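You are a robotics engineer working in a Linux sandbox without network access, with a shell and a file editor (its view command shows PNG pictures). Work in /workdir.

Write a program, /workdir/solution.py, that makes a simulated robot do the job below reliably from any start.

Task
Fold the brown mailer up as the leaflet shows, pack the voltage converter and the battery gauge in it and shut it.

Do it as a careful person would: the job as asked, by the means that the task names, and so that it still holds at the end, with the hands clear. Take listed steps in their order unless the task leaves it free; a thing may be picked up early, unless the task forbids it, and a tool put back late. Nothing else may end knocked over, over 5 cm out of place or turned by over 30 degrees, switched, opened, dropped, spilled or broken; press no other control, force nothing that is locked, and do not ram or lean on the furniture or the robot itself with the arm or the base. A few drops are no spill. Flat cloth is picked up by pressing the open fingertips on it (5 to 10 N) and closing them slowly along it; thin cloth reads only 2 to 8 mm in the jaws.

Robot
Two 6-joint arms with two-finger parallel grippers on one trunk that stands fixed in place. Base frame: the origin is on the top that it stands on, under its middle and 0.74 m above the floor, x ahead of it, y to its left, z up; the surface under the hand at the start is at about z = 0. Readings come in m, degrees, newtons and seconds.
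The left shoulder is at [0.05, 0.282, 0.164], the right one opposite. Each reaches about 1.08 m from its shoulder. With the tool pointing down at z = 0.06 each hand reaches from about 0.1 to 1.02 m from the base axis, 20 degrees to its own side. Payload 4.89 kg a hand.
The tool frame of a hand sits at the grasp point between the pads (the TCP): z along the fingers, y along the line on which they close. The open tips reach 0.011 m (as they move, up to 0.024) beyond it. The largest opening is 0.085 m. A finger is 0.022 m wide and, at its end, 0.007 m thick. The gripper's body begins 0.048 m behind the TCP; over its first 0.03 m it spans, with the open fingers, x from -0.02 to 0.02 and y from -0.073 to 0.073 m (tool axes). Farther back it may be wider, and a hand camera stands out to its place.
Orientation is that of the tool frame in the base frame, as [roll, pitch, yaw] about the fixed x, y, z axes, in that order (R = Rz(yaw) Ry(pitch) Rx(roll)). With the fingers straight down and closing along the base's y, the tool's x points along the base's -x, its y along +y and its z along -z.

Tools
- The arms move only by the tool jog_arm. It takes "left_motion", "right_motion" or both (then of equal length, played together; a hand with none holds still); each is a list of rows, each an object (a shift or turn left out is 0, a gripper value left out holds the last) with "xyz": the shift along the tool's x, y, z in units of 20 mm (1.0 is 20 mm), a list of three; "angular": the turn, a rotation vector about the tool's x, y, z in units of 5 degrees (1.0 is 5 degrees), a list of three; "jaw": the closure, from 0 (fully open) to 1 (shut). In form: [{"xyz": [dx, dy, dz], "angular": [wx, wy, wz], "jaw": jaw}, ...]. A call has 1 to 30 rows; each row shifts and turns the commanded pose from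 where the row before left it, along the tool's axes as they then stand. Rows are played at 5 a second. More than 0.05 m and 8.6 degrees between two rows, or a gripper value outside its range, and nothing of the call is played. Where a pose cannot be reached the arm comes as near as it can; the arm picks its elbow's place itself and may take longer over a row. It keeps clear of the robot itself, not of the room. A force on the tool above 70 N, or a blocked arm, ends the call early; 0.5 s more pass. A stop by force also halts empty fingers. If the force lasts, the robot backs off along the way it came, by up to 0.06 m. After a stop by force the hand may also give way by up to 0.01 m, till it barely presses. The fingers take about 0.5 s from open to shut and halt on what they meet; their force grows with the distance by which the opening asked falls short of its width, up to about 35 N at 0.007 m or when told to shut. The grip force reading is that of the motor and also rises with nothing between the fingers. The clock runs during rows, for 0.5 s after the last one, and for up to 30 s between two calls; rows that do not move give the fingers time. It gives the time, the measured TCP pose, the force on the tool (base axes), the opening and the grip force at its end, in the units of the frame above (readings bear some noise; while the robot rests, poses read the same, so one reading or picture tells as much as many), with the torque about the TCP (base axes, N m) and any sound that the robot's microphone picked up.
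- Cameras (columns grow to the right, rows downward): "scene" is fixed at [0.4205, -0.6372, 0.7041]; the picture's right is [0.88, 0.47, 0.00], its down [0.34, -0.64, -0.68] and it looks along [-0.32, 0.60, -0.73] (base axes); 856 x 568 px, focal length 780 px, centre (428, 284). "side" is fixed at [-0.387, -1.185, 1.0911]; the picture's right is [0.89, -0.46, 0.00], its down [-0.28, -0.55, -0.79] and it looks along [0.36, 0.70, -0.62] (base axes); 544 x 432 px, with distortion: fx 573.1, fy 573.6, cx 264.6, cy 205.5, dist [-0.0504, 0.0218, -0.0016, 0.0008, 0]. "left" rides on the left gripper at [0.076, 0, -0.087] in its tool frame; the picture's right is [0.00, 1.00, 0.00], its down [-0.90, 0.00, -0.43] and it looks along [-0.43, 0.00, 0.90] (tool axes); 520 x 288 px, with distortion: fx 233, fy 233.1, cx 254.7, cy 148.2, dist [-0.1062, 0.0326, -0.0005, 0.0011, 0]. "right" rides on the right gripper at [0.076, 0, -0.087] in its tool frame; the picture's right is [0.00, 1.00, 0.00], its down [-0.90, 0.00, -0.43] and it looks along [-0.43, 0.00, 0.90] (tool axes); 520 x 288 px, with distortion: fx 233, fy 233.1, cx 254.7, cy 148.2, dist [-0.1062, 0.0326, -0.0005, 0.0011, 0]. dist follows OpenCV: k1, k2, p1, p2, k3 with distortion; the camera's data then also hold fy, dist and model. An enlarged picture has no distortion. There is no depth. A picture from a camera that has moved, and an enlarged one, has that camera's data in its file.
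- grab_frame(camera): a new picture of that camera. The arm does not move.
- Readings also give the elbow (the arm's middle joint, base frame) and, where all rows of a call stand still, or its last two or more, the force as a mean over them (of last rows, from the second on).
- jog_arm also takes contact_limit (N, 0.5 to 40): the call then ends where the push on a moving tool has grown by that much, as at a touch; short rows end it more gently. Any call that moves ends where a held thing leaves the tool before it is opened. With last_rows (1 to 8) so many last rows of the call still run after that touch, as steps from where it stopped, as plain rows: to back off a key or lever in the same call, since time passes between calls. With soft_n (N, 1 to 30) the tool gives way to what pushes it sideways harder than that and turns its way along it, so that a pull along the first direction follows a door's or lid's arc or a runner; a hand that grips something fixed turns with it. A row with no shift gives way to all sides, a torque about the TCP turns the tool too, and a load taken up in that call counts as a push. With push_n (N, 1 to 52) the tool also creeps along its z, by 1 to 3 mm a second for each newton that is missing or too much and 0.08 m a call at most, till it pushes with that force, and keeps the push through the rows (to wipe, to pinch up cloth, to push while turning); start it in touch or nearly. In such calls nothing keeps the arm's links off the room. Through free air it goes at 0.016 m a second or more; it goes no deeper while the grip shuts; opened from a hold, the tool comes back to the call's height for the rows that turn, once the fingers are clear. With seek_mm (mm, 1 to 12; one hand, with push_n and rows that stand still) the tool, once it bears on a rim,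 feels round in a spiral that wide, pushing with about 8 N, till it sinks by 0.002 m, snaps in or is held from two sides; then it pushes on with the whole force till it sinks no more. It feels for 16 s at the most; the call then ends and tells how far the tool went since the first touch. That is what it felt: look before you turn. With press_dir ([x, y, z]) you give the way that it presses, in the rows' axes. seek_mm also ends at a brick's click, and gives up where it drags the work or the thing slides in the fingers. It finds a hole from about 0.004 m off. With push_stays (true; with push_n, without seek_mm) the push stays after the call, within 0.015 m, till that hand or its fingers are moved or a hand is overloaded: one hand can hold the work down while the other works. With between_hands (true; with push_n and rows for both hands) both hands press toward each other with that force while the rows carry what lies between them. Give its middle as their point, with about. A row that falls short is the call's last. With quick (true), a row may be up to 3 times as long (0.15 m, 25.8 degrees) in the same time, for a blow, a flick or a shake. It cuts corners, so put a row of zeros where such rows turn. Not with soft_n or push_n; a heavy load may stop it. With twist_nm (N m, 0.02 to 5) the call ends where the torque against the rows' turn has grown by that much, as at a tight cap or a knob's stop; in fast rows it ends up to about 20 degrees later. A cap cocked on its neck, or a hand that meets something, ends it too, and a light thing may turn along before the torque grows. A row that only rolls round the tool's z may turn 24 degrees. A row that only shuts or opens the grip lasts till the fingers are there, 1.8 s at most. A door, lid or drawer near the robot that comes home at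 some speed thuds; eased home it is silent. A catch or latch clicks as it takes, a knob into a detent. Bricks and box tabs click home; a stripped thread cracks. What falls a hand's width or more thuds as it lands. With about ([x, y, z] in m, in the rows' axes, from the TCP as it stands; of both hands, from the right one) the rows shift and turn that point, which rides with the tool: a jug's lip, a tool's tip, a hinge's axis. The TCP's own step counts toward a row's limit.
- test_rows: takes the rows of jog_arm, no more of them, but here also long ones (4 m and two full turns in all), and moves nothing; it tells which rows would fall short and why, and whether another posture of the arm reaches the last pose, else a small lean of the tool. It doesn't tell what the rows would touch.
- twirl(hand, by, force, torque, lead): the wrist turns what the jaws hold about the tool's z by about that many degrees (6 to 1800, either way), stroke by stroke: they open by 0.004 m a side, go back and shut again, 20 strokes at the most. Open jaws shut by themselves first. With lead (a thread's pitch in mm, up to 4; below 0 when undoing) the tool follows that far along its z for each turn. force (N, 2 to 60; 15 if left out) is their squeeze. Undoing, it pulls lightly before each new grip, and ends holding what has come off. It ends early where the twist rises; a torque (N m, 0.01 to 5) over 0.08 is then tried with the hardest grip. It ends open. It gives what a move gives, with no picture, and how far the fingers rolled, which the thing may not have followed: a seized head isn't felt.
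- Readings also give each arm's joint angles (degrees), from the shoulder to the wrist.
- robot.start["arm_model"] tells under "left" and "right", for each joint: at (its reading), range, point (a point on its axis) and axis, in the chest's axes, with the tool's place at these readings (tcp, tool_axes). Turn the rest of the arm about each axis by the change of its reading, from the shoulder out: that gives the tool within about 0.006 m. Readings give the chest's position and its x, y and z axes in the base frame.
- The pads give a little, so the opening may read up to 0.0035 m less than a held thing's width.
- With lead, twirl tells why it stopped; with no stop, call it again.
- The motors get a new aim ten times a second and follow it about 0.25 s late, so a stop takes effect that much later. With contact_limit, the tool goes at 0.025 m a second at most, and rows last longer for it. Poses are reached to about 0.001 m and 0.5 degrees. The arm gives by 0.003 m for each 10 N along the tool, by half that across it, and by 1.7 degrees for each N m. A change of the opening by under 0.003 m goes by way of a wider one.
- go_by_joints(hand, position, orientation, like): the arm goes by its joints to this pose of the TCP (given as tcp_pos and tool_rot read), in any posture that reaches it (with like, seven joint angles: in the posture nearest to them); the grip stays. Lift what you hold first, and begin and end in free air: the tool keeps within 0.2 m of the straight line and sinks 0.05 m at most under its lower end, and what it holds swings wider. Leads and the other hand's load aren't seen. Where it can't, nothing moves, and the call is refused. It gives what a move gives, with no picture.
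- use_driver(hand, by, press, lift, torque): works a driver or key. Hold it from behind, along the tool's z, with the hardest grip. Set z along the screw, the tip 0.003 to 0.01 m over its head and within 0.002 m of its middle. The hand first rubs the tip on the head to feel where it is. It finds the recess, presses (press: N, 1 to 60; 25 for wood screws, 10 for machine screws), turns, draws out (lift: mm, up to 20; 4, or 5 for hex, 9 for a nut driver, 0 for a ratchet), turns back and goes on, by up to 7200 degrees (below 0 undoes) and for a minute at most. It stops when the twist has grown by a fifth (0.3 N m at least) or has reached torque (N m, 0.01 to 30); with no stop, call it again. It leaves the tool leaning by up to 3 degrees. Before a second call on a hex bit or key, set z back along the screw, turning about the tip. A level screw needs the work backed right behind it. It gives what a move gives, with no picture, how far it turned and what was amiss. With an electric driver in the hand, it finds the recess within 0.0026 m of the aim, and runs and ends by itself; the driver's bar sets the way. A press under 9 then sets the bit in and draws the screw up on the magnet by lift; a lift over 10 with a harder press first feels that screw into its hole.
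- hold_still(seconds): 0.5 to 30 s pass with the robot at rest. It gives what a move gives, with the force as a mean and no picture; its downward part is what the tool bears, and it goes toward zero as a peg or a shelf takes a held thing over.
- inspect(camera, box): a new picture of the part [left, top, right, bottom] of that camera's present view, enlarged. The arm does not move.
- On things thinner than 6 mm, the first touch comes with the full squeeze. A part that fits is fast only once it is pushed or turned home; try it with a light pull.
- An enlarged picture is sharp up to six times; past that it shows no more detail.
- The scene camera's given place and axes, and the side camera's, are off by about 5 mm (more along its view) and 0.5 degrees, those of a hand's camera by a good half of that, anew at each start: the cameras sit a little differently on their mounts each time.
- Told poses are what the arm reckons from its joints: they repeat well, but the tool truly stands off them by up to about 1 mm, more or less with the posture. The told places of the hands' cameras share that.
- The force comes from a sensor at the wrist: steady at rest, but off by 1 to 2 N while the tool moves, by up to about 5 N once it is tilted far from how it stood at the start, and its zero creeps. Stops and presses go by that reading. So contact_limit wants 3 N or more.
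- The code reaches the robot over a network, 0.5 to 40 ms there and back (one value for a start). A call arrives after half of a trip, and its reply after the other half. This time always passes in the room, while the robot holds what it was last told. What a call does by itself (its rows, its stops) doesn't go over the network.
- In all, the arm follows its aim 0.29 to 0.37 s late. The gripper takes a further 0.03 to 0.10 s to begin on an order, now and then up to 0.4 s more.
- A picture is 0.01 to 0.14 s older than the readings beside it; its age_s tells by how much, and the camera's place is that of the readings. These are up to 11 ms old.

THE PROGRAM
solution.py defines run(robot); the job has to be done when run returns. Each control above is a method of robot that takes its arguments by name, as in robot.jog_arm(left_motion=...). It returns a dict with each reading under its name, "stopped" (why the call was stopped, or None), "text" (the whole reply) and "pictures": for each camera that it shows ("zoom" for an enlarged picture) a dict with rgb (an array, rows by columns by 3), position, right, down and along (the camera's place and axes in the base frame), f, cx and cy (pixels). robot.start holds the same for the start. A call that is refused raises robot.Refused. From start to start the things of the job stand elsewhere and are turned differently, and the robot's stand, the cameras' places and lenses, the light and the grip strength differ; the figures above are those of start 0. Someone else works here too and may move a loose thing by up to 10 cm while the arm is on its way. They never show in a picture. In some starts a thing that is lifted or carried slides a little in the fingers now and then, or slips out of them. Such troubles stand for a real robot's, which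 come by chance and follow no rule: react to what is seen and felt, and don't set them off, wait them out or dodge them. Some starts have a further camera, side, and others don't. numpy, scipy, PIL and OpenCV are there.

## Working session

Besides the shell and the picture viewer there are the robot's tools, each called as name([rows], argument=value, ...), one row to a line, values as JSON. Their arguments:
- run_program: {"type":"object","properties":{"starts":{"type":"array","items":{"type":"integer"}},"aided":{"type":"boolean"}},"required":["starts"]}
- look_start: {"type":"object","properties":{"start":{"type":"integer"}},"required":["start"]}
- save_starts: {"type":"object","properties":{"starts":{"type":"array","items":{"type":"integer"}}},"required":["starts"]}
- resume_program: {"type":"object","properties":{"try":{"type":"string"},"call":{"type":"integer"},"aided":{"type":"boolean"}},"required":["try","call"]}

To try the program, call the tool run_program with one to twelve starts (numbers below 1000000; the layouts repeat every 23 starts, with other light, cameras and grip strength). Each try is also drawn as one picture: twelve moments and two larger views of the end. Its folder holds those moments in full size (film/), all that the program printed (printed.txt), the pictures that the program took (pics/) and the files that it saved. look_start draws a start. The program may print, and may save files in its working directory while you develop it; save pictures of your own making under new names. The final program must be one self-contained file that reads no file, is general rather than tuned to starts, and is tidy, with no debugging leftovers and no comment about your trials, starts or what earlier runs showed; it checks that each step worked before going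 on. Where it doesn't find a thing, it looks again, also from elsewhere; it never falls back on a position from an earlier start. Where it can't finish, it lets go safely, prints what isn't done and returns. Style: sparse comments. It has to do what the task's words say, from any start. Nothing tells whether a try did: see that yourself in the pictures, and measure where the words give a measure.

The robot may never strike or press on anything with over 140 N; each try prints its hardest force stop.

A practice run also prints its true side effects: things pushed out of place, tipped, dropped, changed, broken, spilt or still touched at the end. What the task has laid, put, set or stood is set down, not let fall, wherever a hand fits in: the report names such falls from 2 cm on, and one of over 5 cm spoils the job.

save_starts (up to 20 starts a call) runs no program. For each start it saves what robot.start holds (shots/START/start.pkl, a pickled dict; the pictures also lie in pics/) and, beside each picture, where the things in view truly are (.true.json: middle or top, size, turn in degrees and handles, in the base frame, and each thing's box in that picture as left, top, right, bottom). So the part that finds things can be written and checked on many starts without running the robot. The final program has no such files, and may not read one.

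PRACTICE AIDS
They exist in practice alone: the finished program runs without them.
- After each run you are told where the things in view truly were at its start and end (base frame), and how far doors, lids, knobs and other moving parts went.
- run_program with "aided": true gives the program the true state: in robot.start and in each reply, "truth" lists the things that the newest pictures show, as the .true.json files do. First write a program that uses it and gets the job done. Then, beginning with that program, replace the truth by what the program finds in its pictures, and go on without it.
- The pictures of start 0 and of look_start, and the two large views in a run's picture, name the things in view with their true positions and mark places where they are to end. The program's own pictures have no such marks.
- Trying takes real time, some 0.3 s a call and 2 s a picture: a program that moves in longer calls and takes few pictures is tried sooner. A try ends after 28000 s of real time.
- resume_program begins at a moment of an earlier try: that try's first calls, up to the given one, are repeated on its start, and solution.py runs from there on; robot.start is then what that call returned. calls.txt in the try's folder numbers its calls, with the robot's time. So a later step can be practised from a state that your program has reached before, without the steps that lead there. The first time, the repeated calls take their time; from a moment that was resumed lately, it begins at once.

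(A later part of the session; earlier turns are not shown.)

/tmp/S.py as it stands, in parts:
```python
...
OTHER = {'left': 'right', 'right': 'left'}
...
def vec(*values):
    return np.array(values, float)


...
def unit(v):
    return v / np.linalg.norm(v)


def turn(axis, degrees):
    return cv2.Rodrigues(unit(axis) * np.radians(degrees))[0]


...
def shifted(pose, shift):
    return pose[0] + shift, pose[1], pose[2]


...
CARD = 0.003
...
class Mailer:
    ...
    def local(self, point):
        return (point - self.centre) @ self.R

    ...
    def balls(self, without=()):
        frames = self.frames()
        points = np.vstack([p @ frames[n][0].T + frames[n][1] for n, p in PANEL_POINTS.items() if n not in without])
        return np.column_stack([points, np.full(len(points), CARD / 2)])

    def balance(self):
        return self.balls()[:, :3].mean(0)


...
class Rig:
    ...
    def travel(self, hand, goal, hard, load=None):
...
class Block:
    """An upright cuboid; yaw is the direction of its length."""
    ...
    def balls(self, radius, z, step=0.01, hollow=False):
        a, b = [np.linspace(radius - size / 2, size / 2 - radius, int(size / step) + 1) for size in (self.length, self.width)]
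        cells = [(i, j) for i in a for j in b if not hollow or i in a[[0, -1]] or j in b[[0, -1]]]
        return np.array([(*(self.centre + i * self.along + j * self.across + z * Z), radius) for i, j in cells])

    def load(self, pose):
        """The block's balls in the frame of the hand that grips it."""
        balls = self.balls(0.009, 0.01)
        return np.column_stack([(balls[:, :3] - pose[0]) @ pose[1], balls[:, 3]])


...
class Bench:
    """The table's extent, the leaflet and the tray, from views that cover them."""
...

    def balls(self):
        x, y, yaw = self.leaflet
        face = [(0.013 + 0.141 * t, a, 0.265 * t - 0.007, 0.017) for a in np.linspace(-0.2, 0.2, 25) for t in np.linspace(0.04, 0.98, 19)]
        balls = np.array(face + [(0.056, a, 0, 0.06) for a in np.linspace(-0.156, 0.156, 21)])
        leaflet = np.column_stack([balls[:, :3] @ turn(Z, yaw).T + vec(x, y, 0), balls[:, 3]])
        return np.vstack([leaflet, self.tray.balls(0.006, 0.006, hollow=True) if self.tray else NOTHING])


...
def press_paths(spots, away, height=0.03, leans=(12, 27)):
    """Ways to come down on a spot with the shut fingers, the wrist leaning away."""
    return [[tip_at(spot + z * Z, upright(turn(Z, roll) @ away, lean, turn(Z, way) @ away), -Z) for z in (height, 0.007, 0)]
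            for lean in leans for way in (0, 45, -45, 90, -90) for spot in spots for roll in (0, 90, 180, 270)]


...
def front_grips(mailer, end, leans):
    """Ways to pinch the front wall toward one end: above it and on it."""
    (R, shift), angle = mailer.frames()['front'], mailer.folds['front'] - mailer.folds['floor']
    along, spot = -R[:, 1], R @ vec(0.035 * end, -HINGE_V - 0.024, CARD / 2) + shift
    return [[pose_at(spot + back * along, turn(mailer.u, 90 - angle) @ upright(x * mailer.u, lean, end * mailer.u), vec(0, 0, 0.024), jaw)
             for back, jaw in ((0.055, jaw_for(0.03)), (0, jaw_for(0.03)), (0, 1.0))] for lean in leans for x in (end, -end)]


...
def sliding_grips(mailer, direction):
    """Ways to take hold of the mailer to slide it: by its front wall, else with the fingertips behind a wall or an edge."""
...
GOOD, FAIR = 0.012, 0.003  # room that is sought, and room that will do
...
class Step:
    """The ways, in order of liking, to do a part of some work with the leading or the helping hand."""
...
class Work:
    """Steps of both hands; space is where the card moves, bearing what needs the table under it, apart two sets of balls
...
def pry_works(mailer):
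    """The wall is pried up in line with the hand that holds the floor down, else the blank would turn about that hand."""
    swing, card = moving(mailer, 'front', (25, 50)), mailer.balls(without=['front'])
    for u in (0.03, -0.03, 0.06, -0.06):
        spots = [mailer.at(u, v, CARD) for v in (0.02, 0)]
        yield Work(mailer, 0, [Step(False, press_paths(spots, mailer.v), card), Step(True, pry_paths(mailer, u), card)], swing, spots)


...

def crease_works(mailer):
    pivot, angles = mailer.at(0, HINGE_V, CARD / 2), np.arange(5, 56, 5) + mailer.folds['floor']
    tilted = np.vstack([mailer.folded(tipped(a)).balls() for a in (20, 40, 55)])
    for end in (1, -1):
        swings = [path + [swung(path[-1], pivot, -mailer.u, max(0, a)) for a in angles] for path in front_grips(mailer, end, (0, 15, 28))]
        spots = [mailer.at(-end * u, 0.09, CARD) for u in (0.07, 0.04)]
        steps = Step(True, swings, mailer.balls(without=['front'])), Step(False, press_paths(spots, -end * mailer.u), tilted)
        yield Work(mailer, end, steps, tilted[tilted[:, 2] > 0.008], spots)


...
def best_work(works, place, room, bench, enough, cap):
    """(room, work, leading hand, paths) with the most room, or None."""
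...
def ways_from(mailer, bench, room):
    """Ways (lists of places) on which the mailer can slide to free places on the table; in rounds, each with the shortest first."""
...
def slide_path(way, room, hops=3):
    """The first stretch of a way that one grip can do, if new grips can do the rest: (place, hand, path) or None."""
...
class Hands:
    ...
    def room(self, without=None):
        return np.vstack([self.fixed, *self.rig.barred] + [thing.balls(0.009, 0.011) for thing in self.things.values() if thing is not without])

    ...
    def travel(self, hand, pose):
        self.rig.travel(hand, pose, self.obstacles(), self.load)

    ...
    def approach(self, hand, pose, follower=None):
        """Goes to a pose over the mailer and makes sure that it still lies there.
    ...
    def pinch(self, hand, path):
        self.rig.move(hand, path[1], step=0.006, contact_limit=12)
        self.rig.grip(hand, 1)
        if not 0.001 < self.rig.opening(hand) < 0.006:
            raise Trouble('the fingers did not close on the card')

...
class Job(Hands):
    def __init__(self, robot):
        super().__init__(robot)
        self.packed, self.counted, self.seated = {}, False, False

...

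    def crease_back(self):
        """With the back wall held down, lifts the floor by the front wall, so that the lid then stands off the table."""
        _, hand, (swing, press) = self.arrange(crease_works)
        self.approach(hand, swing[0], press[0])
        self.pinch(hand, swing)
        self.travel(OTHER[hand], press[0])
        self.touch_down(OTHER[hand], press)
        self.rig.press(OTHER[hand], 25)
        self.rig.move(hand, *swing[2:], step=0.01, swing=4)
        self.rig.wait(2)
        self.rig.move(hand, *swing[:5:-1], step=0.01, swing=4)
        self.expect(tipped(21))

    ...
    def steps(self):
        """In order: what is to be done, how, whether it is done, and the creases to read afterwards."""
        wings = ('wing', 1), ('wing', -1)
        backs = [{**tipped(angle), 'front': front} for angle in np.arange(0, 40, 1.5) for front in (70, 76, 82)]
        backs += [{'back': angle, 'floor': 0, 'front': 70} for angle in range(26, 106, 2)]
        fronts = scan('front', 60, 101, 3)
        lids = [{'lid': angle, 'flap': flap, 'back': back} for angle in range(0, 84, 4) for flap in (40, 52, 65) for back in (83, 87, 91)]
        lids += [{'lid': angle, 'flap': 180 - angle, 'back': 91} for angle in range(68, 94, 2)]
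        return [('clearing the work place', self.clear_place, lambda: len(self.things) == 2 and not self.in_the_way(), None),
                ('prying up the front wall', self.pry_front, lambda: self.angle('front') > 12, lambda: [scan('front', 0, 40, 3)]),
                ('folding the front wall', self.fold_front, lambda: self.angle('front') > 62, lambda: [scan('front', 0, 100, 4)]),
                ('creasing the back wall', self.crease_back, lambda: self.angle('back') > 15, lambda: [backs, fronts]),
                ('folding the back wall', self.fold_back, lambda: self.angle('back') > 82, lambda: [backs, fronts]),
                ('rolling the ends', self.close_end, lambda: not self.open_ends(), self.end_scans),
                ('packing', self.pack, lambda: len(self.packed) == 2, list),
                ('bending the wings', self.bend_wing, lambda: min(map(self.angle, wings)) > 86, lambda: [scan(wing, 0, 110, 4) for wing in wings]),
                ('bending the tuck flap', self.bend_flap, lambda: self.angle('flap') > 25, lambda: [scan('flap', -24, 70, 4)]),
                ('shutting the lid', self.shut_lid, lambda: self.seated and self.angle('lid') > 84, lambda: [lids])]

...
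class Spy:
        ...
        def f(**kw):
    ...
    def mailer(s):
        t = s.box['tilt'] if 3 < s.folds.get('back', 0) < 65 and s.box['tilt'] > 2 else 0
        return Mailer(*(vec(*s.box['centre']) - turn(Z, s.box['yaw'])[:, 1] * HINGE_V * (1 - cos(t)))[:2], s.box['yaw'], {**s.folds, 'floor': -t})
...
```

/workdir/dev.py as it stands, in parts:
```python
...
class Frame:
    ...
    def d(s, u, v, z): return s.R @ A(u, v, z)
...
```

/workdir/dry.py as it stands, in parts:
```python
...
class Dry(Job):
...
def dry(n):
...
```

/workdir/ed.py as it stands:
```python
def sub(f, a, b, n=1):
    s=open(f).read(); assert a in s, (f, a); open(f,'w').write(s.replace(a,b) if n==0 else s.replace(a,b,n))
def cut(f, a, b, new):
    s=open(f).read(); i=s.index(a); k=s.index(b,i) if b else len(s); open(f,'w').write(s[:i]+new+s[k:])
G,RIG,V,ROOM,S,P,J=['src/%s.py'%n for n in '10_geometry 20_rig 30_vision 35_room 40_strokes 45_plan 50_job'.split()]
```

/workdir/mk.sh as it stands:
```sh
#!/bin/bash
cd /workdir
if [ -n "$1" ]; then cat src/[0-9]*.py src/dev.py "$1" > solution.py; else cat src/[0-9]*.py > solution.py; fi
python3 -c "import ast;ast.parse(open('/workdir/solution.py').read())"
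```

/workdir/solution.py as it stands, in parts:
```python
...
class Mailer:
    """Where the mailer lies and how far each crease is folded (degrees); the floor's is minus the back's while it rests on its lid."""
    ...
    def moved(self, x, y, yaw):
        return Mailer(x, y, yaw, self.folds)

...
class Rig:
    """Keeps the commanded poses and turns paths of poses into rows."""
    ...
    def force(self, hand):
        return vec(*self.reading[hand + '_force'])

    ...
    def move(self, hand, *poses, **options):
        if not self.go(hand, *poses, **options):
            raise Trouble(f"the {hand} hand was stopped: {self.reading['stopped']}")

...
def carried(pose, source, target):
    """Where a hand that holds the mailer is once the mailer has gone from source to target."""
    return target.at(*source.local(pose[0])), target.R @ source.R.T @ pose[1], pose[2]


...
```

```bash
cd /workdir; sed -n 56,66p runs/066_start44/trace.txt | cut -c1-190; echo; awk '$1>=99 && $1<=112' runs/065_start40/trace.txt | cut -c1-170; cat shots/21/pics/*scene*.true.json | head -c 300; grep -o '"name": "[^"]*"' shots/21/pics/*.true.json | cut -d: -f2- | sort | uniq -c | grep -v "mailer"; ls runs/066_start44/film; cat /tmp/dry_a.txt | head -0
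```

```text
68 214 j R=30  | r [-14.8, -66.9, 268.6] o85.3 F[0.1, 0.1, 0.8] | box 0.104 -0.154 0.002 107.0 0 front=79
69 215 j R=1  | r [-15.0, -64.7, 267.5] o85.3 F[0.4, -0.2, 0.9] | box 0.104 -0.154 0.002 107.0 0 front=79
71 222 j R=30  | box 0.104 -0.154 0.002 107.0 0 front=79
72 232 j L=27  | l [41.3, -68.6, 103.8] o29.6 F[0.3, -0.4, 0.3] | box 0.104 -0.154 0.002 107.0 0 front=79
73 233 j L=1  | l [41.2, -69.9, 102.7] o29.6 F[-0.2, 0.2, -0.4] | box 0.104 -0.154 0.002 107.0 0 front=79
75 238 j L=10 contact_l=12  | l [41.0, -60.2, 48.2] o29.6 F[-0.6, 0.7, 0.1] | box 0.104 -0.154 0.002 107.0 0 front=79
76 239 j L=2  | l [41.5, -58.5, 48.4] o3.2 F[-0.5, 0.5, 0.9] | box 0.106 -0.154 0.002 107.0 0 front=80
77 246 j L=30  | l [41.3, -59.0, 47.2] o2.7 F[0.7, 0.2, 1.8] | box 0.275 -0.185 0.002 57.0 1 front=81
78 251 j L=24  | l [40.5, -59.5, 48.2] o3.2 F[1.2, 1.5, 3.4] | box 0.225 -0.185 0.002 -2.0 0 front=81
79 252 j L=2  | l [40.8, -59.6, 47.2] o30.0 F[0.3, 0.5, -0.5] | box 0.225 -0.185 0.002 -2.0 0 front=79
80 254 j L=3  | l [55.0, -69.0, 99.9] o30.0 F[-0.1, 0.7, -0.7] | box 0.225 -0.185 0.002 -2.0 0 front=79

99 270 j R=28  | box 0.144 -0.142 0.002 92.0 0 front=80
100 281 j L=26  | l [35.7, -62.1, 105.0] o30.0 F[1.3, 0.4, -1.3] | box 0.144 -0.142 0.002 92.0 0 front=80
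101 282 j L=1  | l [35.9, -65.2, 104.1] o30.0 F[-0.1, 0.7, -0.3] | box 0.144 -0.142 0.002 92.0 0 front=80
103 286 j L=10 contact_l=12  | l [34.0, -57.9, 49.8] o30.0 F[0.0, 0.9, -0.5] | box 0.144 -0.142 0.002 92.0 0 front=80
104 288 j L=2  | l [34.0, -57.7, 49.9] o2.7 F[-0.4, 1.3, -0.8] | box 0.144 -0.142 0.002 92.0 0 front=83
105 295 j L=30  | l [33.5, -58.2, 49.8] o2.7 F[-0.5, 0.6, 0.2] | box 0.275 -0.181 0.002 47.0 0 front=83
106 296 j L=6  | l [33.8, -57.4, 49.9] o2.7 F[-0.5, 0.7, -1.4] | box 0.265 -0.172 0.002 32.0 0 front=83
107 298 j L=2  | l [33.8, -57.4, 49.9] o30.0 F[-0.1, 0.2, -1.4] | box 0.265 -0.172 0.002 32.0 0 front=80
108 299 j L=3  | l [33.6, -64.2, 104.1] o30.0 F[-0.1, 0.1, -0.6] | box 0.265 -0.172 0.002 32.0 0 front=80
109 302 j L=9  | l [71.6, -22.0, 267.5] o84.8 F[0.1, 0.6, -1.5] | box 0.265 -0.172 0.002 32.0 0 front=80
111 308 j L=29  | box 0.265 -0.172 0.002 32.0 0 front=80
112 310 j L=1  | box 0.265 -0.172 0.002 32.0 0 front=80
{"time_s": 0.0, "things": [{"name": "brown mailer", "centre": [0.105, -0.155, 0.002], "size": [0.176, 0.103, 0.003], "yaw": 107.0, "tilt": 0, "foot_top_z": [0.0, 0.003], "box": [393, 215, 528, 283]}, {"name": "voltage converter", "centre": [0.03, 0.184, 0.012], "size": [0.068, 0.04, 0.016], "yaw": 1      4 "name": "battery gauge"
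      4 "name": "voltage converter"
00_0s.png
01_67s.png
02_117s.png
03_175s.png
04_296s.png
05_475s.png
06_742s.png
07_978s.png
08_1208s.png
09_1424s.png
10_1768s.png
11_2117s.png
```

View /workdir/runs/066_start44/film.png

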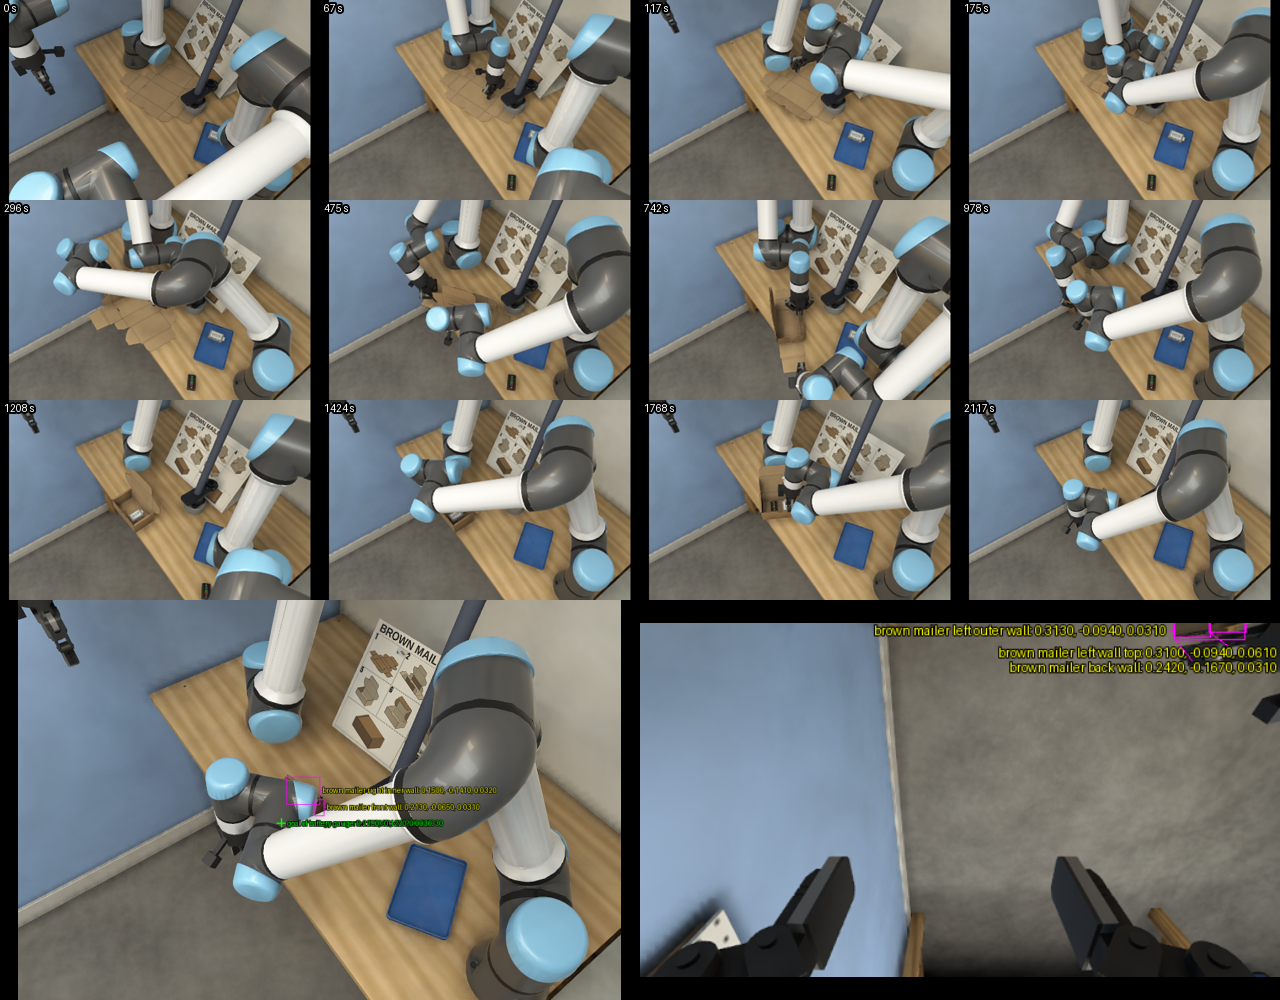

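```bash
cd /workdir; sed -n 70,80p runs/066_start44/calls.txt | cut -c1-200; cat > /tmp/tail.py <<'EOF'
def run(robot):
    rig=Rig(robot); rig.aim['left']=(*rig.aim['left'][:2],1.0)
    m=Mailer(0.106,-0.154,107); p=rig.aim['left']; ims=[]
    def g():
        ims.append(robot.inspect(camera='scene',box=[330,0,730,330])['pictures']['zoom']['rgb'])
    g()
    for pl in ((0.14,-0.16,100),(0.19,-0.17,85),(0.275,-0.185,57),(0.225,-0.185,-2)):
        rig.move('left',carried(p,m,m.moved(*pl)),step=0.008,swing=3); print(rig.force('left')); g()
    cv2.imwrite('seq.png',np.hstack([cv2.resize(i,(400,330)) for i in ims])[...,::-1])
EOF
cat src/[0-9]*.py /tmp/tail.py > solution.py
```

```text
70 214.7 s grab_frame
71 221.7 s jog_arm
72 232.2 s jog_arm
73 233.1 s jog_arm
74 233.1 s grab_frame
75 237.5 s jog_arm
76 239.0 s jog_arm
77 245.7 s jog_arm
78 251.2 s jog_arm
79 252.5 s jog_arm
80 253.8 s jog_arm
```

resume_program(try="066_start44", call=76, aided=true)

```text
start 44: the program ran to its end; ended at 252 s after 9 calls; force stops 0; side effects: post mailer front is still touched; picture: runs/067_start44/film.png
truly, at the start (base frame, m): brown mailer middle [0.105, -0.155, 0.002], turned 107.0 degrees; voltage converter middle [0.03, 0.184, 0.012], turned 119.0 degrees; brown mailer inside top [0.101, -0.156, 0.003], turned 107.0 degrees; battery gauge middle [0.243, 0.271, 0.009], turned -134.0 degrees; brown mailer left front ear middle [0.213, -0.234, 0.002], turned to -0.0 degrees (shut 90.0, open 0.0)
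truly, at the end (base frame, m): brown mailer middle [0.224, -0.185, 0.002], turned -1.0 degrees; voltage converter middle [0.03, 0.184, 0.012], turned 119.0 degrees; brown mailer inside top [0.224, -0.181, 0.003], turned -1.0 degrees; battery gauge middle [0.243, 0.271, 0.009], turned -134.0 degrees; brown mailer front wall middle [0.223, -0.241, 0.031], turned to 80.5 degrees (shut 90.0, open 0.0); brown mailer right front ear middle [0.33, -0.243, 0.029], turned to -0.2 degrees (shut 90.0, open 0.0); brown mailer right outer wall middle [0.342, -0.187, 0.001], turned to 0.1 degrees (shut 90.0, open 0.0); brown mailer right wall top middle [0.375, -0.188, 0.001], turned to -0.0 degrees (shut 90.0, open 0.0); brown mailer left front ear middle [0.115, -0.239, 0.03], turned to -0.1 degrees (shut 90.0, open 0.0); brown mailer back wall middle [0.226, -0.103, 0.002], turned to -0.0 degrees (shut 90.0, open 0.0); brown mailer right inner wall middle [0.407, -0.188, 0.001], turned to -0.0 degrees (shut 90.0, open 0.0); brown mailer right back ear middle [0.333, -0.107, 0.001], turned to 0.1 degrees (shut 90.0, open 0.0); brown mailer left outer wall middle [0.106, -0.182, 0.002], turned to -0.2 degrees (shut 90.0, open 0.0); brown mailer left wall top middle [0.073, -0.181, 0.002], turned to -0.0 degrees (shut 90.0, open 0.0); brown mailer left back ear middle [0.118, -0.103, 0.002], turned to 0.6 degrees (shut 90.0, open 0.0); brown mailer lid middle [0.227, -0.024, 0.002], turned to 0.0 degrees (shut 90.0, open 0.0)
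truly, parts that move: brown mailer left front ear turns from 90 (shut) to 0 (open) degrees: -0 at the start, -0.1 to -0 on the way, -0.1 at the end; brown mailer right front ear turns from 90 (shut) to 0 (open) degrees: 0 at the start, -0.2 to 0 on the way, -0.2 at the end; brown mailer front wall turns from 90 (shut) to 0 (open) degrees: 0 at the start, 0 to 134.2 on the way, 80.5 at the end; brown mailer right outer wall turns from 90 (shut) to 0 (open) degrees: 0 at the start, 0 to 0.1 on the way, 0.1 at the end; brown mailer right wall top turns from 90 (shut) to 0 (open) degrees: 0 at the start, 0 to 0 on the way, -0 at the end; brown mailer right inner wall turns from 90 (shut) to 0 (open) degrees: 0 at the start, 0 to 0 on the way, -0 at the end; brown mailer right back ear turns from 90 (shut) to 0 (open) degrees: 0 at the start, 0 to 0.1 on the way, 0.1 at the end; brown mailer left outer wall turns from 90 (shut) to 0 (open) degrees: -0 at the start, -0.2 to 0.3 on the way, -0.2 at the end
[-1.2  0.   0.3]
[-1.2 -0.4  0.1]
[-0.1 -0.1  0.2]
[0.9 0.7 0.3]
```

View /workdir/runs/067_start44/seq.png

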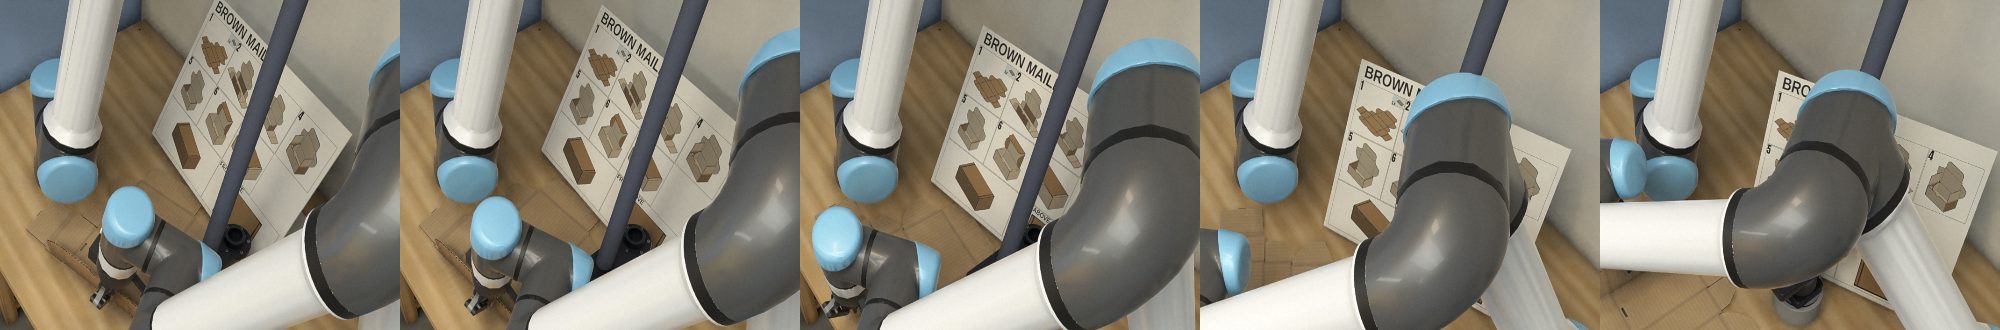

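```bash
cd /workdir; python3 -c "
import cv2,numpy as np
a=[cv2.imread('runs/066_start44/film/%s.png'%n) for n in ('00_0s','03_175s','04_296s','08_1208s')]
print(a[0].shape); h,w=a[0].shape[:2]
cv2.imwrite('/tmp/v.png',np.hstack([cv2.resize(i[:int(h*.58),int(w*.385):int(w*.853)],(400,330)) for i in a]))"; cat /tmp/dry_a.txt | tail -1 | cut -c1-50
```

```text
(400, 640, 3)
0 (15,13,-64) | clpl [l (30,-34)] | prwa L09 | fow
```

View /tmp/v.png

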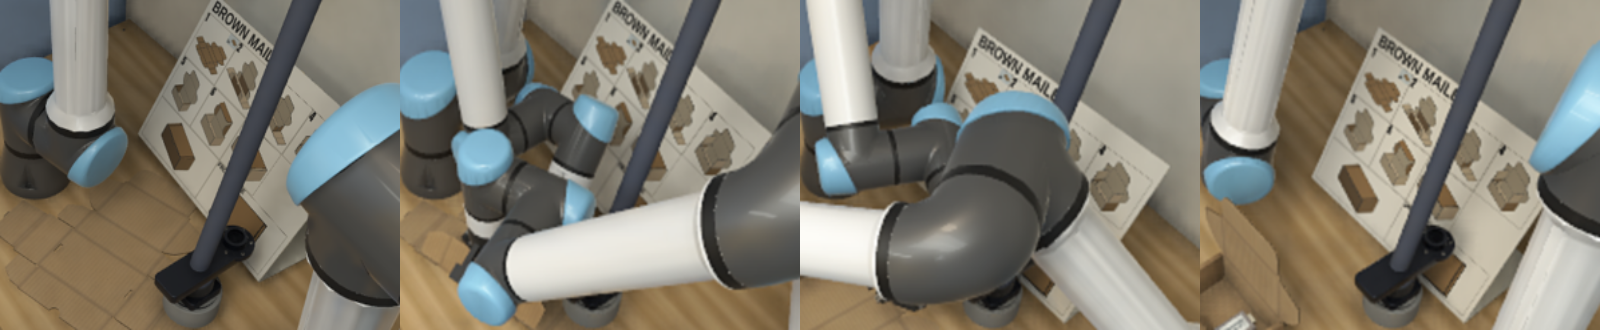

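```bash
cd /workdir; export OMP_NUM_THREADS=1; for d in runs/05[6-9]* runs/06*; do echo $d $(stat -c %y $d/solution.py | cut -c12-19) $(stat -c %y $d/film.png | cut -c12-19) $(ls -tr $d/d01* 2>/dev/null | xargs -r stat -c %y | cut -c12-19) $(tail -1 $d/calls.txt); done; cat > /tmp/ov.py <<'EOF'
exec(open('/tmp/S.py').read())
B=pickle.load(open('benches.pkl','rb'))
for n in range(23):
    o=B[n]; m=Mailer(*o['m']); x,y,yaw=o['bench']['leaflet']; p=(m.balls()[:,:3]-vec(x,y,0))@turn(Z,yaw); p=p[abs(p[:,1])<.21]
    k=p[:,0].argmax(); print(n,'over %.0f at %.0f'%(p[k,0]*1000,p[k,1]*1000),np.round((x,y,yaw),2),np.round(o['m'][:3],2))
EOF
python3 /tmp/ov.py
```

```text
runs/056_start6 07:48:35 00:00:00 595 1841.5 s jog_arm
runs/057_start1 08:21:01 00:00:00 541 1665.6 s grab_frame
runs/058_start1 08:47:29 00:00:00 570 1747.6 s jog_arm
runs/059_start1 08:51:03 00:00:00 616 1763.7 s jog_arm
runs/060_start23 09:14:25 00:00:00 09:15:27 356 1142.1 s jog_arm
runs/060_start27 09:14:05 00:00:00 09:15:19 650 1954.9 s jog_arm
runs/060_start30 09:14:05 00:00:00 09:15:19 729 2153.2 s jog_arm
runs/060_start31 09:14:04 00:00:00 09:15:21 623 1884.1 s jog_arm
runs/060_start33 09:14:29 00:00:00 09:15:45 587 1818.9 s jog_arm
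runs/060_start34 09:14:29 00:00:00 09:15:46 724 2209.7 s jog_arm
runs/060_start35 09:14:27 00:00:00 09:15:35 749 2445.0 s jog_arm
runs/060_start39 09:14:05 00:00:00 09:15:19 98 288.6 s jog_arm
runs/061_start33 10:32:47 00:00:00 370 1085.2 s inspect
runs/062_start33 11:00:57 00:00:00 406 1096.4 s grab_frame
runs/063_start33 11:04:40 00:00:00 443 1248.1 s jog_arm
runs/064_start39 11:18:19 00:00:00 91 203.0 s jog_arm
runs/065_start38 11:47:47 00:00:00 11:49:13 506 1486.2 s jog_arm
runs/065_start40 11:48:11 00:00:00 11:49:38 574 1760.9 s jog_arm
runs/065_start41 11:48:13 00:00:00 11:49:35 704 2289.8 s jog_arm
runs/065_start42 11:47:47 00:00:00 11:49:01 565 1656.8 s jog_arm
runs/065_start46 11:47:45 00:00:00 11:49:07 561 1695.0 s jog_arm
runs/065_start62 11:47:47 00:00:00 11:49:08 230 782.0 s jog_arm
runs/066_start43 13:02:29 00:00:00 13:03:55 540 1577.2 s jog_arm
runs/066_start44 13:02:29 00:00:00 13:03:46 676 2117.4 s jog_arm
runs/066_start45 13:01:49 00:00:00 13:03:29 548 1747.6 s jog_arm
runs/066_start47 13:01:49 00:00:00 13:03:31 543 1664.1 s jog_arm
runs/066_start48 13:01:52 00:00:00 13:03:36 290 879.3 s jog_arm
runs/066_start49 13:01:49 00:00:00 13:03:33 363 1255.1 s jog_arm
runs/066_start58 13:02:27 00:00:00 13:03:50 581 1800.8 s grab_frame
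runs/066_start85 13:02:25 00:00:00 13:03:57 367 1368.0 s jog_arm
runs/067_start44 14:14:48 00:00:00 85 251.8 s inspect
0 over -2 at 190 [0.42 0.   2.  ] [  0.15   0.13 -64.  ]
1 over -23 at 58 [ -0.07  -0.1  178.  ] [  0.22  -0.12 110.  ]
2 over -2 at -1 [ -0.11  -0.07 186.  ] [ 0.16 -0.08 74.  ]
3 over -64 at -41 [ -0.1   -0.03 182.  ] [ 0.23 -0.02 69.  ]
4 over -69 at -12 [ -0.17  -0.08 178.  ] [ 0.16 -0.12 92.  ]
5 over -15 at 134 [ -0.08  -0.09 178.  ] [  0.2   -0.18 114.  ]
6 over 1 at 208 [  0.39  -0.07 352.  ] [  0.16   0.14 -99.  ]
7 over -73 at 86 [ -0.15  -0.04 186.  ] [  0.2  -0.1 106. ]
8 over 40 at 100 [ -0.08  -0.12 178.  ] [  0.14  -0.19 109.  ]
9 over -21 at 77 [ -0.11  -0.04 188.  ] [  0.19  -0.08 108.  ]
10 over -82 at 79 [ -0.16  -0.01 186.  ] [ 0.2  -0.08 76.  ]
11 over 19 at 119 [ -0.15  -0.01 182.  ] [ 0.11 -0.15 98.  ]
12 over -26 at 174 [ -0.13   0.01 172.  ] [  0.14  -0.16 104.  ]
13 over -44 at 2 [ -0.14  -0.05 168.  ] [ 0.15 -0.16 55.  ]
14 over -107 at -41 [ -0.09  -0.07 178.  ] [ 0.28 -0.08 88.  ]
15 over -52 at 159 [ -0.11   0.06 172.  ] [  0.18  -0.07 110.  ]
16 over 6 at -9 [0.4  0.09 2.  ] [   0.14    0.08 -101.  ]
17 over 28 at 159 [ -0.1    0.05 182.  ] [ 0.14 -0.14 92.  ]
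18 over 2 at 79 [0.41 0.03 4.  ] [   0.14    0.11 -101.  ]
19 over -36 at 194 [ -0.13   0.02 176.  ] [  0.16  -0.11 118.  ]
20 over -30 at -26 [ -0.1   -0.04 190.  ] [ 0.18 -0.1  58.  ]
21 over 9 at -12 [ -0.15  -0.18 174.  ] [  0.1   -0.16 107.  ]
22 over -11 at 45 [ -0.12  -0.02 174.  ] [ 0.15 -0.1  94.  ]
```

```bash
cd /workdir; export OMP_NUM_THREADS=1; for r in 060 065 066; do for d in runs/${r}_*; do echo -n "$(stat -c %y $d/log.txt | cut -c12-16) "; done; echo; done; cat > /tmp/fix3.py <<'EOF'
from ed import *
sub(P, "def crease_works", '''def drawing_works(mailer, spot, shift):
    """One hand draws the blank along by its front wall while the other stands just over a spot of it."""
    card = mailer.balls(without=['front'])
    for end in (1, -1):
        pulls = [path + [shifted(path[-1], shift)] for path in front_grips(mailer, end, (0, 15, 28))]
        steps = Step(True, pulls, card), Step(False, press_paths([spot + 2 * CARD * Z], unit(shift), leans=(0, 12, 27)), card)
        yield Work(mailer, end, steps, card + np.append(shift, 0), [mailer.balance() + shift])


def crease_works''')
sub(J, "    def crease_back", '''    def draw_out(self):
        """The leaflet would ride along on the blank, so a fingertip stands in its way while the blank is drawn from under it."""
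        (depth, foot, back), self.drawn = self.bench.under_leaflet(self.mailer), True
        shift = -(depth + 0.04) * back
        best = best_work(drawing_works(self.mailer, foot - 0.022 * back, shift), self.mailer, self.room(), self.bench, FAIR, GOOD)
        if best:
            hand, (pull, stop) = best[2:]
            self.approach(hand, pull[0], stop[0])
            self.pinch(hand, pull)
            self.travel(OTHER[hand], stop[0])
            self.rig.move(OTHER[hand], *stop[1:], step=0.006, contact_limit=6)
            self.mailer = self.mailer.moved(*(self.mailer.centre + shift)[:2], self.mailer.yaw)
            self.rig.move(hand, pull[-1], step=0.005, carrying=True)

    def crease_back''')
sub(J, "        self.packed, self.counted, self.seated = {}, False, False", "        self.packed, self.counted, self.drawn, self.seated = {}, False, False, False")
sub(J, """                ('creasing the back wall',""", """                ('freeing the blank', self.draw_out, lambda: self.drawn or self.bench.under_leaflet(self.mailer)[0] < 0.003, list),
                ('creasing the back wall',""")
sub(ROOM, "    def balls(self):", '''    def under_leaflet(self, mailer):
        """How far the card reaches under the leaflet, the point of its foot there, and the way it leans back."""
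        middle, R = vec(*self.leaflet[:2], 0), turn(Z, self.leaflet[2])
        card = (mailer.balls()[:, :3] - middle) @ R
        depth, along, _ = max(card[abs(card[:, 1]) < 0.21], key=lambda point: point[0], default=-X)
        return depth, middle + along * R[:, 1], R[:, 0]

    def balls(self):''')
EOF
PYTHONPATH=. python3 /tmp/fix3.py && ./mk.sh e0.py && cp solution.py /tmp/S.py; cat st.py
cat > /tmp/d1.py <<'EOF'
exec(open('dry.py').read().split("if __name__")[0])
_s=Job.steps
Dry.steps=lambda s:_s(s)[:4]
for n in map(int,sys.argv[1:]):
    j=dry(n); print('   under %.0f'%(1000*j.bench.under_leaflet(j.mailer)[0]))
EOF
(python3 /tmp/d1.py 8 11 17 21 > /tmp/dry_b.txt 2>&1 &)
cat > /tmp/d2.py <<'EOF'
sys_argv=16
exec(open('/tmp/S.py').read())
N=int(sys.argv[1]); B=pickle.load(open('benches.pkl','rb')); o=B[N]; st=pickle.load(open('/tmp/state%d.pkl'%N,'rb'))
b=Bench.__new__(Bench); b.__dict__.update(o['bench']); b.tray=Block(*o['tray']); m=Mailer(*st['m']); room=np.vstack([b.balls()]+[Block(*t).balls(.009,.011) for t in st['things']])
print(m.local(m.balance()), b.tray.centre,b.tray.yaw)
works=list(pry_works(m)); n=0
for way in ways_from(m,b,room):
    n+=1; f=best_work(works,way[-1],room,b,-.004,GOOD); d=unit(way[-1].centre-m.centre); g=sliding_grips(m,d)
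    if f: print(way[-1].centre[:2].round(3),'%.0f'%(f[0]*1000),len(g),bool(slide_path(way,room)), end=' | ')
print(n)
EOF
python3 /tmp/d2.py 16; cat /tmp/dry_b.txt
```

```text
09:43 09:55 10:01 09:54 09:54 09:59 10:28 09:19 
12:21 12:26 12:43 12:24 12:27 12:05 
13:42 13:53 13:50 13:45 13:27 13:33 13:48 13:51 
exec(open('/workdir/dry.py').read().split("if __name__")[0]); exec(open('/workdir/draw.py').read())
def state(N):
    s=pickle.load(open('/tmp/state%d.pkl'%N,'rb')); b=bench_of(B[N]); th=[Block(*t) for t in s['things']]
    room=np.vstack([b.balls()]+[t.balls(.009,.011) for t in th])
    return Mailer(*s['m']),b,room,th
Traceback (most recent call last):
  File "/tmp/d2.py", line 3, in <module>
    N=int(sys.argv[1]); B=pickle.load(open('benches.pkl','rb')); o=B[N]; st=pickle.load(open('/tmp/state%d.pkl'%N,'rb'))
          ^^^
NameError: name 'sys' is not defined. Did you forget to import 'sys'?
```

```bash
cd /workdir; export OMP_NUM_THREADS=1; sed -i '1s/.*/import sys/' /tmp/d2.py; python3 /tmp/d2.py 16; cat /tmp/dry_b.txt
```

```text
[-0.      0.0525  0.0015] [ 0.1919 -0.259   0.    ] 31.39027214050293
[0.12  0.162] 5 0 False | [0.11  0.162] 3 0 False | [0.1   0.162] 1 0 False | [0.12  0.172] 12 0 False | [0.09  0.162] -0 0 False | [0.11  0.172] 12 0 False | [0.08  0.162] 0 0 False | [0.06  0.152] -1 0 False | [0.1   0.172] 11 0 False | [0.12  0.182] 6 0 False | [0.07  0.162] 3 0 False | [0.09  0.172] 10 0 False | [0.05  0.142] 0 0 False | [0.11  0.182] 7 0 False | [0.06  0.162] 7 0 False | [0.08  0.172] 10 0 False | [0.05  0.152] 6 0 False | [0.1   0.182] 8 0 False | [0.07  0.172] 12 0 False | [0.05  0.162] 12 0 False | [0.12  0.192] -4 0 False | [0.09  0.182] 10 0 False | [0.11  0.192] -3 0 False | [0.06  0.172] 12 0 False | [0.08  0.182] 12 0 False | [0.1   0.192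] -2 0 False | [0.05  0.172] 12 0 False | [0.07  0.182] 12 0 False | [0.09  0.192] -0 0 False | [0.06  0.182] 12 0 False | [0.08  0.192] 2 0 False | [0.07  0.192] 4 0 False | 174
8 (14,-19,109) | clpl [l (26,30)] | prwa L020 | fowa R+4 | frbl cpu 12 t 177
   under 40
11 (11,-15,98) | clpl [l (24,28)] | prwa L016 | fowa L+12 | frbl cpu 7 t 159
```

```bash
cd /workdir; export OMP_NUM_THREADS=1; head -16 runs/066_start85/log.txt | cut -c1-170; awk '$1>=44 && $1<=75' runs/066_start85/trace.txt | grep -v "j [LR]=[0-9]*  | box" | cut -c1-150 | head -24; grep -n -A3 "prying" runs/065_start41/log.txt runs/065_start62/log.txt | cut -c1-170 | head -24; cat /tmp/dry_b.txt
```

```text
[24] t=60 survey err 0.6 -0.3 -0.2 agree 0.26 leaf [0.4  0.09 2.  ] [-0.05   0.622] things 2
[24] t=60 clearing the work place
[38] t=113 prying up the front wall
[38] t=113   slide left [0.1096 0.1715] -101.22201375199467
[60] t=178   seen err 1.2 0.1 0.3  moved 21 -44 14 agree 0.33 | true  | est 
[60] t=178   slide left [0.1276 0.1508] -114.74867219506712
[82] t=268   seen err 0.9 0.6 0.1  moved -31 -30 -12 agree 0.32 | true  | est 
[82] t=268   slide left [0.1304 0.173 ] -102.94312412188701
[105] t=349   seen err 0.3 0.1 -0.4  moved 37 -25 12 agree 0.33 | true  | est 
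[105] t=349   slide left [0.0889 0.1456] -115.41025750801461
[125] t=435   seen err 0.7 -0.3 -0.2  moved -28 -74 -18 agree 0.31 | true  | est 
[125] t=435   slide left [0.1386 0.1683] -97.22088782412357
[147] t=510   seen err 1.0 -0.7 0.3  moved 12 -25 9 agree 0.32 | true  | est 
prying up the front wall: the hands find no room to work
[157] t=537   seen err 0.7 -0.4 0.3  moved 1 -1 0 agree 0.32 | true  | est 
[157] t=537 prying up the front wall
44 132 j L=5  | l [140.4, 116.5, 57.1] o72.5 F[-0.1, -0.6, 0.0] | box 0.158 0.172 0.002 -115.0 0 
45 133 j L=3  | l [140.5, 115.8, 112.1] o72.5 F[0.5, -0.3, 0.1] | box 0.158 0.172 0.002 -115.0 0 
46 136 j L=11  | l [100.2, -32.7, 267.4] o85.3 F[1.0, 0.0, -0.3] | box 0.158 0.172 0.002 -115.0 0 
49 147 j R=26  | r [99.8, -11.9, 266.7] o82.8 F[-0.0, 0.1, 0.4] | box 0.158 0.172 0.002 -115.0 0 
52 159 j L=18  | l [11.4, 29.5, 280.7] o85.3 F[0.1, -0.3, -0.3] | box 0.158 0.172 0.002 -115.0 0 
56 170 j R=26  | r [80.7, -2.7, 266.3] o82.8 F[-0.6, 0.8, 0.1] | box 0.158 0.172 0.002 -115.0 0 
57 171 j R=1  | r [82.4, -3.7, 267.9] o82.8 F[-0.2, 0.5, -0.1] | box 0.158 0.172 0.002 -115.0 0 
61 213 j L=21  | l [-156.0, 124.3, 53.6] o72.7 F[-0.0, -0.2, 0.3] | box 0.158 0.172 0.002 -115.0 0 
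62 214 j L=1  | l [-154.0, 125.0, 54.6] o72.7 F[-0.0, 0.3, 0.3] | box 0.158 0.172 0.002 -115.0 0 
64 216 j L=1  | l [-153.8, 125.0, 25.3] o72.7 F[0.4, 0.1, 0.2] | box 0.158 0.172 0.002 -115.0 0 
65 218 j L=8 contact_l=4.0 STOP | l [-154.0, 125.0, 15.6] o72.7 F[0.4, -0.1, 0.2] | box 0.158 0.172 0.002 -115.0 0 
66 221 j L=11  | l [-142.4, 120.2, 17.8] o73.2 F[-1.0, 1.0, 2.6] | box 0.15 0.114 0.002 -103.0 0 
67 222 j L=5  | l [-156.6, 123.2, 57.0] o72.7 F[0.4, -0.3, 0.0] | box 0.15 0.114 0.002 -103.0 0 
68 224 j L=3  | l [-156.6, 123.3, 111.4] o72.7 F[0.1, -0.2, 0.2] | box 0.15 0.114 0.002 -103.0 0 
69 227 j L=12  | l [-12.4, -4.9, 280.5] o83.5 F[-0.3, 0.2, -0.4] | box 0.15 0.114 0.002 -103.0 0 
73 238 j R=25  | r [54.1, -34.3, 268.0] o82.8 F[0.1, 0.4, 0.8] | box 0.15 0.114 0.002 -103.0 0 
runs/065_start41/log.txt:2:[26] t=61 prying up the front wall
runs/065_start41/log.txt-3-[26] t=61   slide right [0.1209 0.1746] -101.12966903788211
runs/065_start41/log.txt-4-[49] t=141   seen err 1.8 -0.8 -0.0  moved 12 -33 13 agree 0.29 | true  | est 
runs/065_start41/log.txt:5:prying up the front wall: the hands find no room to work
runs/065_start41/log.txt-6-[58] t=195   seen err 1.7 -0.8 -0.1  moved 2 -1 -0 agree 0.28 | true  | est 
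runs/065_start41/log.txt:7:[58] t=195 prying up the front wall
runs/065_start41/log.txt:8:prying up the front wall: the hands find no room to work
runs/065_start41/log.txt-9-[67] t=249   seen err 1.7 -0.8 -0.1  moved 2 -1 -0 agree 0.28 | true  | est 
runs/065_start41/log.txt:10:[67] t=249 prying up the front wall
runs/065_start41/log.txt:11:prying up the front wall: the hands find no room to work
runs/065_start41/log.txt-12-[76] t=303   seen err 1.8 -0.8 -0.1  moved 2 -1 -0 agree 0.27 | true  | est 
runs/065_start41/log.txt:13:[76] t=303 prying up the front wall
runs/065_start41/log.txt:14:prying up the front wall: the hands find no room to work
runs/065_start41/log.txt-15-[84] t=356   seen err 1.6 -0.7 -0.1  moved 2 -1 -0 agree 0.28 | true  | est 
runs/065_start41/log.txt:16:[84] t=356 prying up the front wall
runs/065_start41/log.txt:17:prying up the front wall: the hands find no room to work
runs/065_start41/log.txt-18-[94] t=411   seen err 1.7 -0.5 -0.1  moved 2 -1 -0 agree 0.28 | true  | est 
runs/065_start41/log.txt:19:[94] t=411 prying up the front wall
runs/065_start41/log.txt-20-[94] t=411   slide right [0.1548 0.1407] -114.08630925746306
runs/065_start41/log.txt-21-[106] t=452   seen err 1.1 -0.0 0.2  moved 4 4 -5 agree 0.28 | true  | est 
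runs/065_start41/log.txt-22-[106] t=452   plan left 0 room 6 [0, 0] cpu 13
--
runs/065_start62/log.txt:3:[37] t=108 prying up the front wall
runs/065_start62/log.txt-4-[37] t=108   slide right [0.1197 0.1718] -101.24962402133744
8 (14,-19,109) | clpl [l (26,30)] | prwa L020 | fowa R+4 | frbl cpu 12 t 177
   under 40
11 (11,-15,98) | clpl [l (24,28)] | prwa L016 | fowa L+12 | frbl cpu 7 t 159
   under 19
17 (14,-14,92) | clpl [l (26,30)] | prwa L019 | fowa R-20 | frbl cpu 8 t 148
   under 28
21 (10,-16,107) | clpl | prwa L019 | fowa L+15 | frbl cpu 7 t 175
   under -40
```

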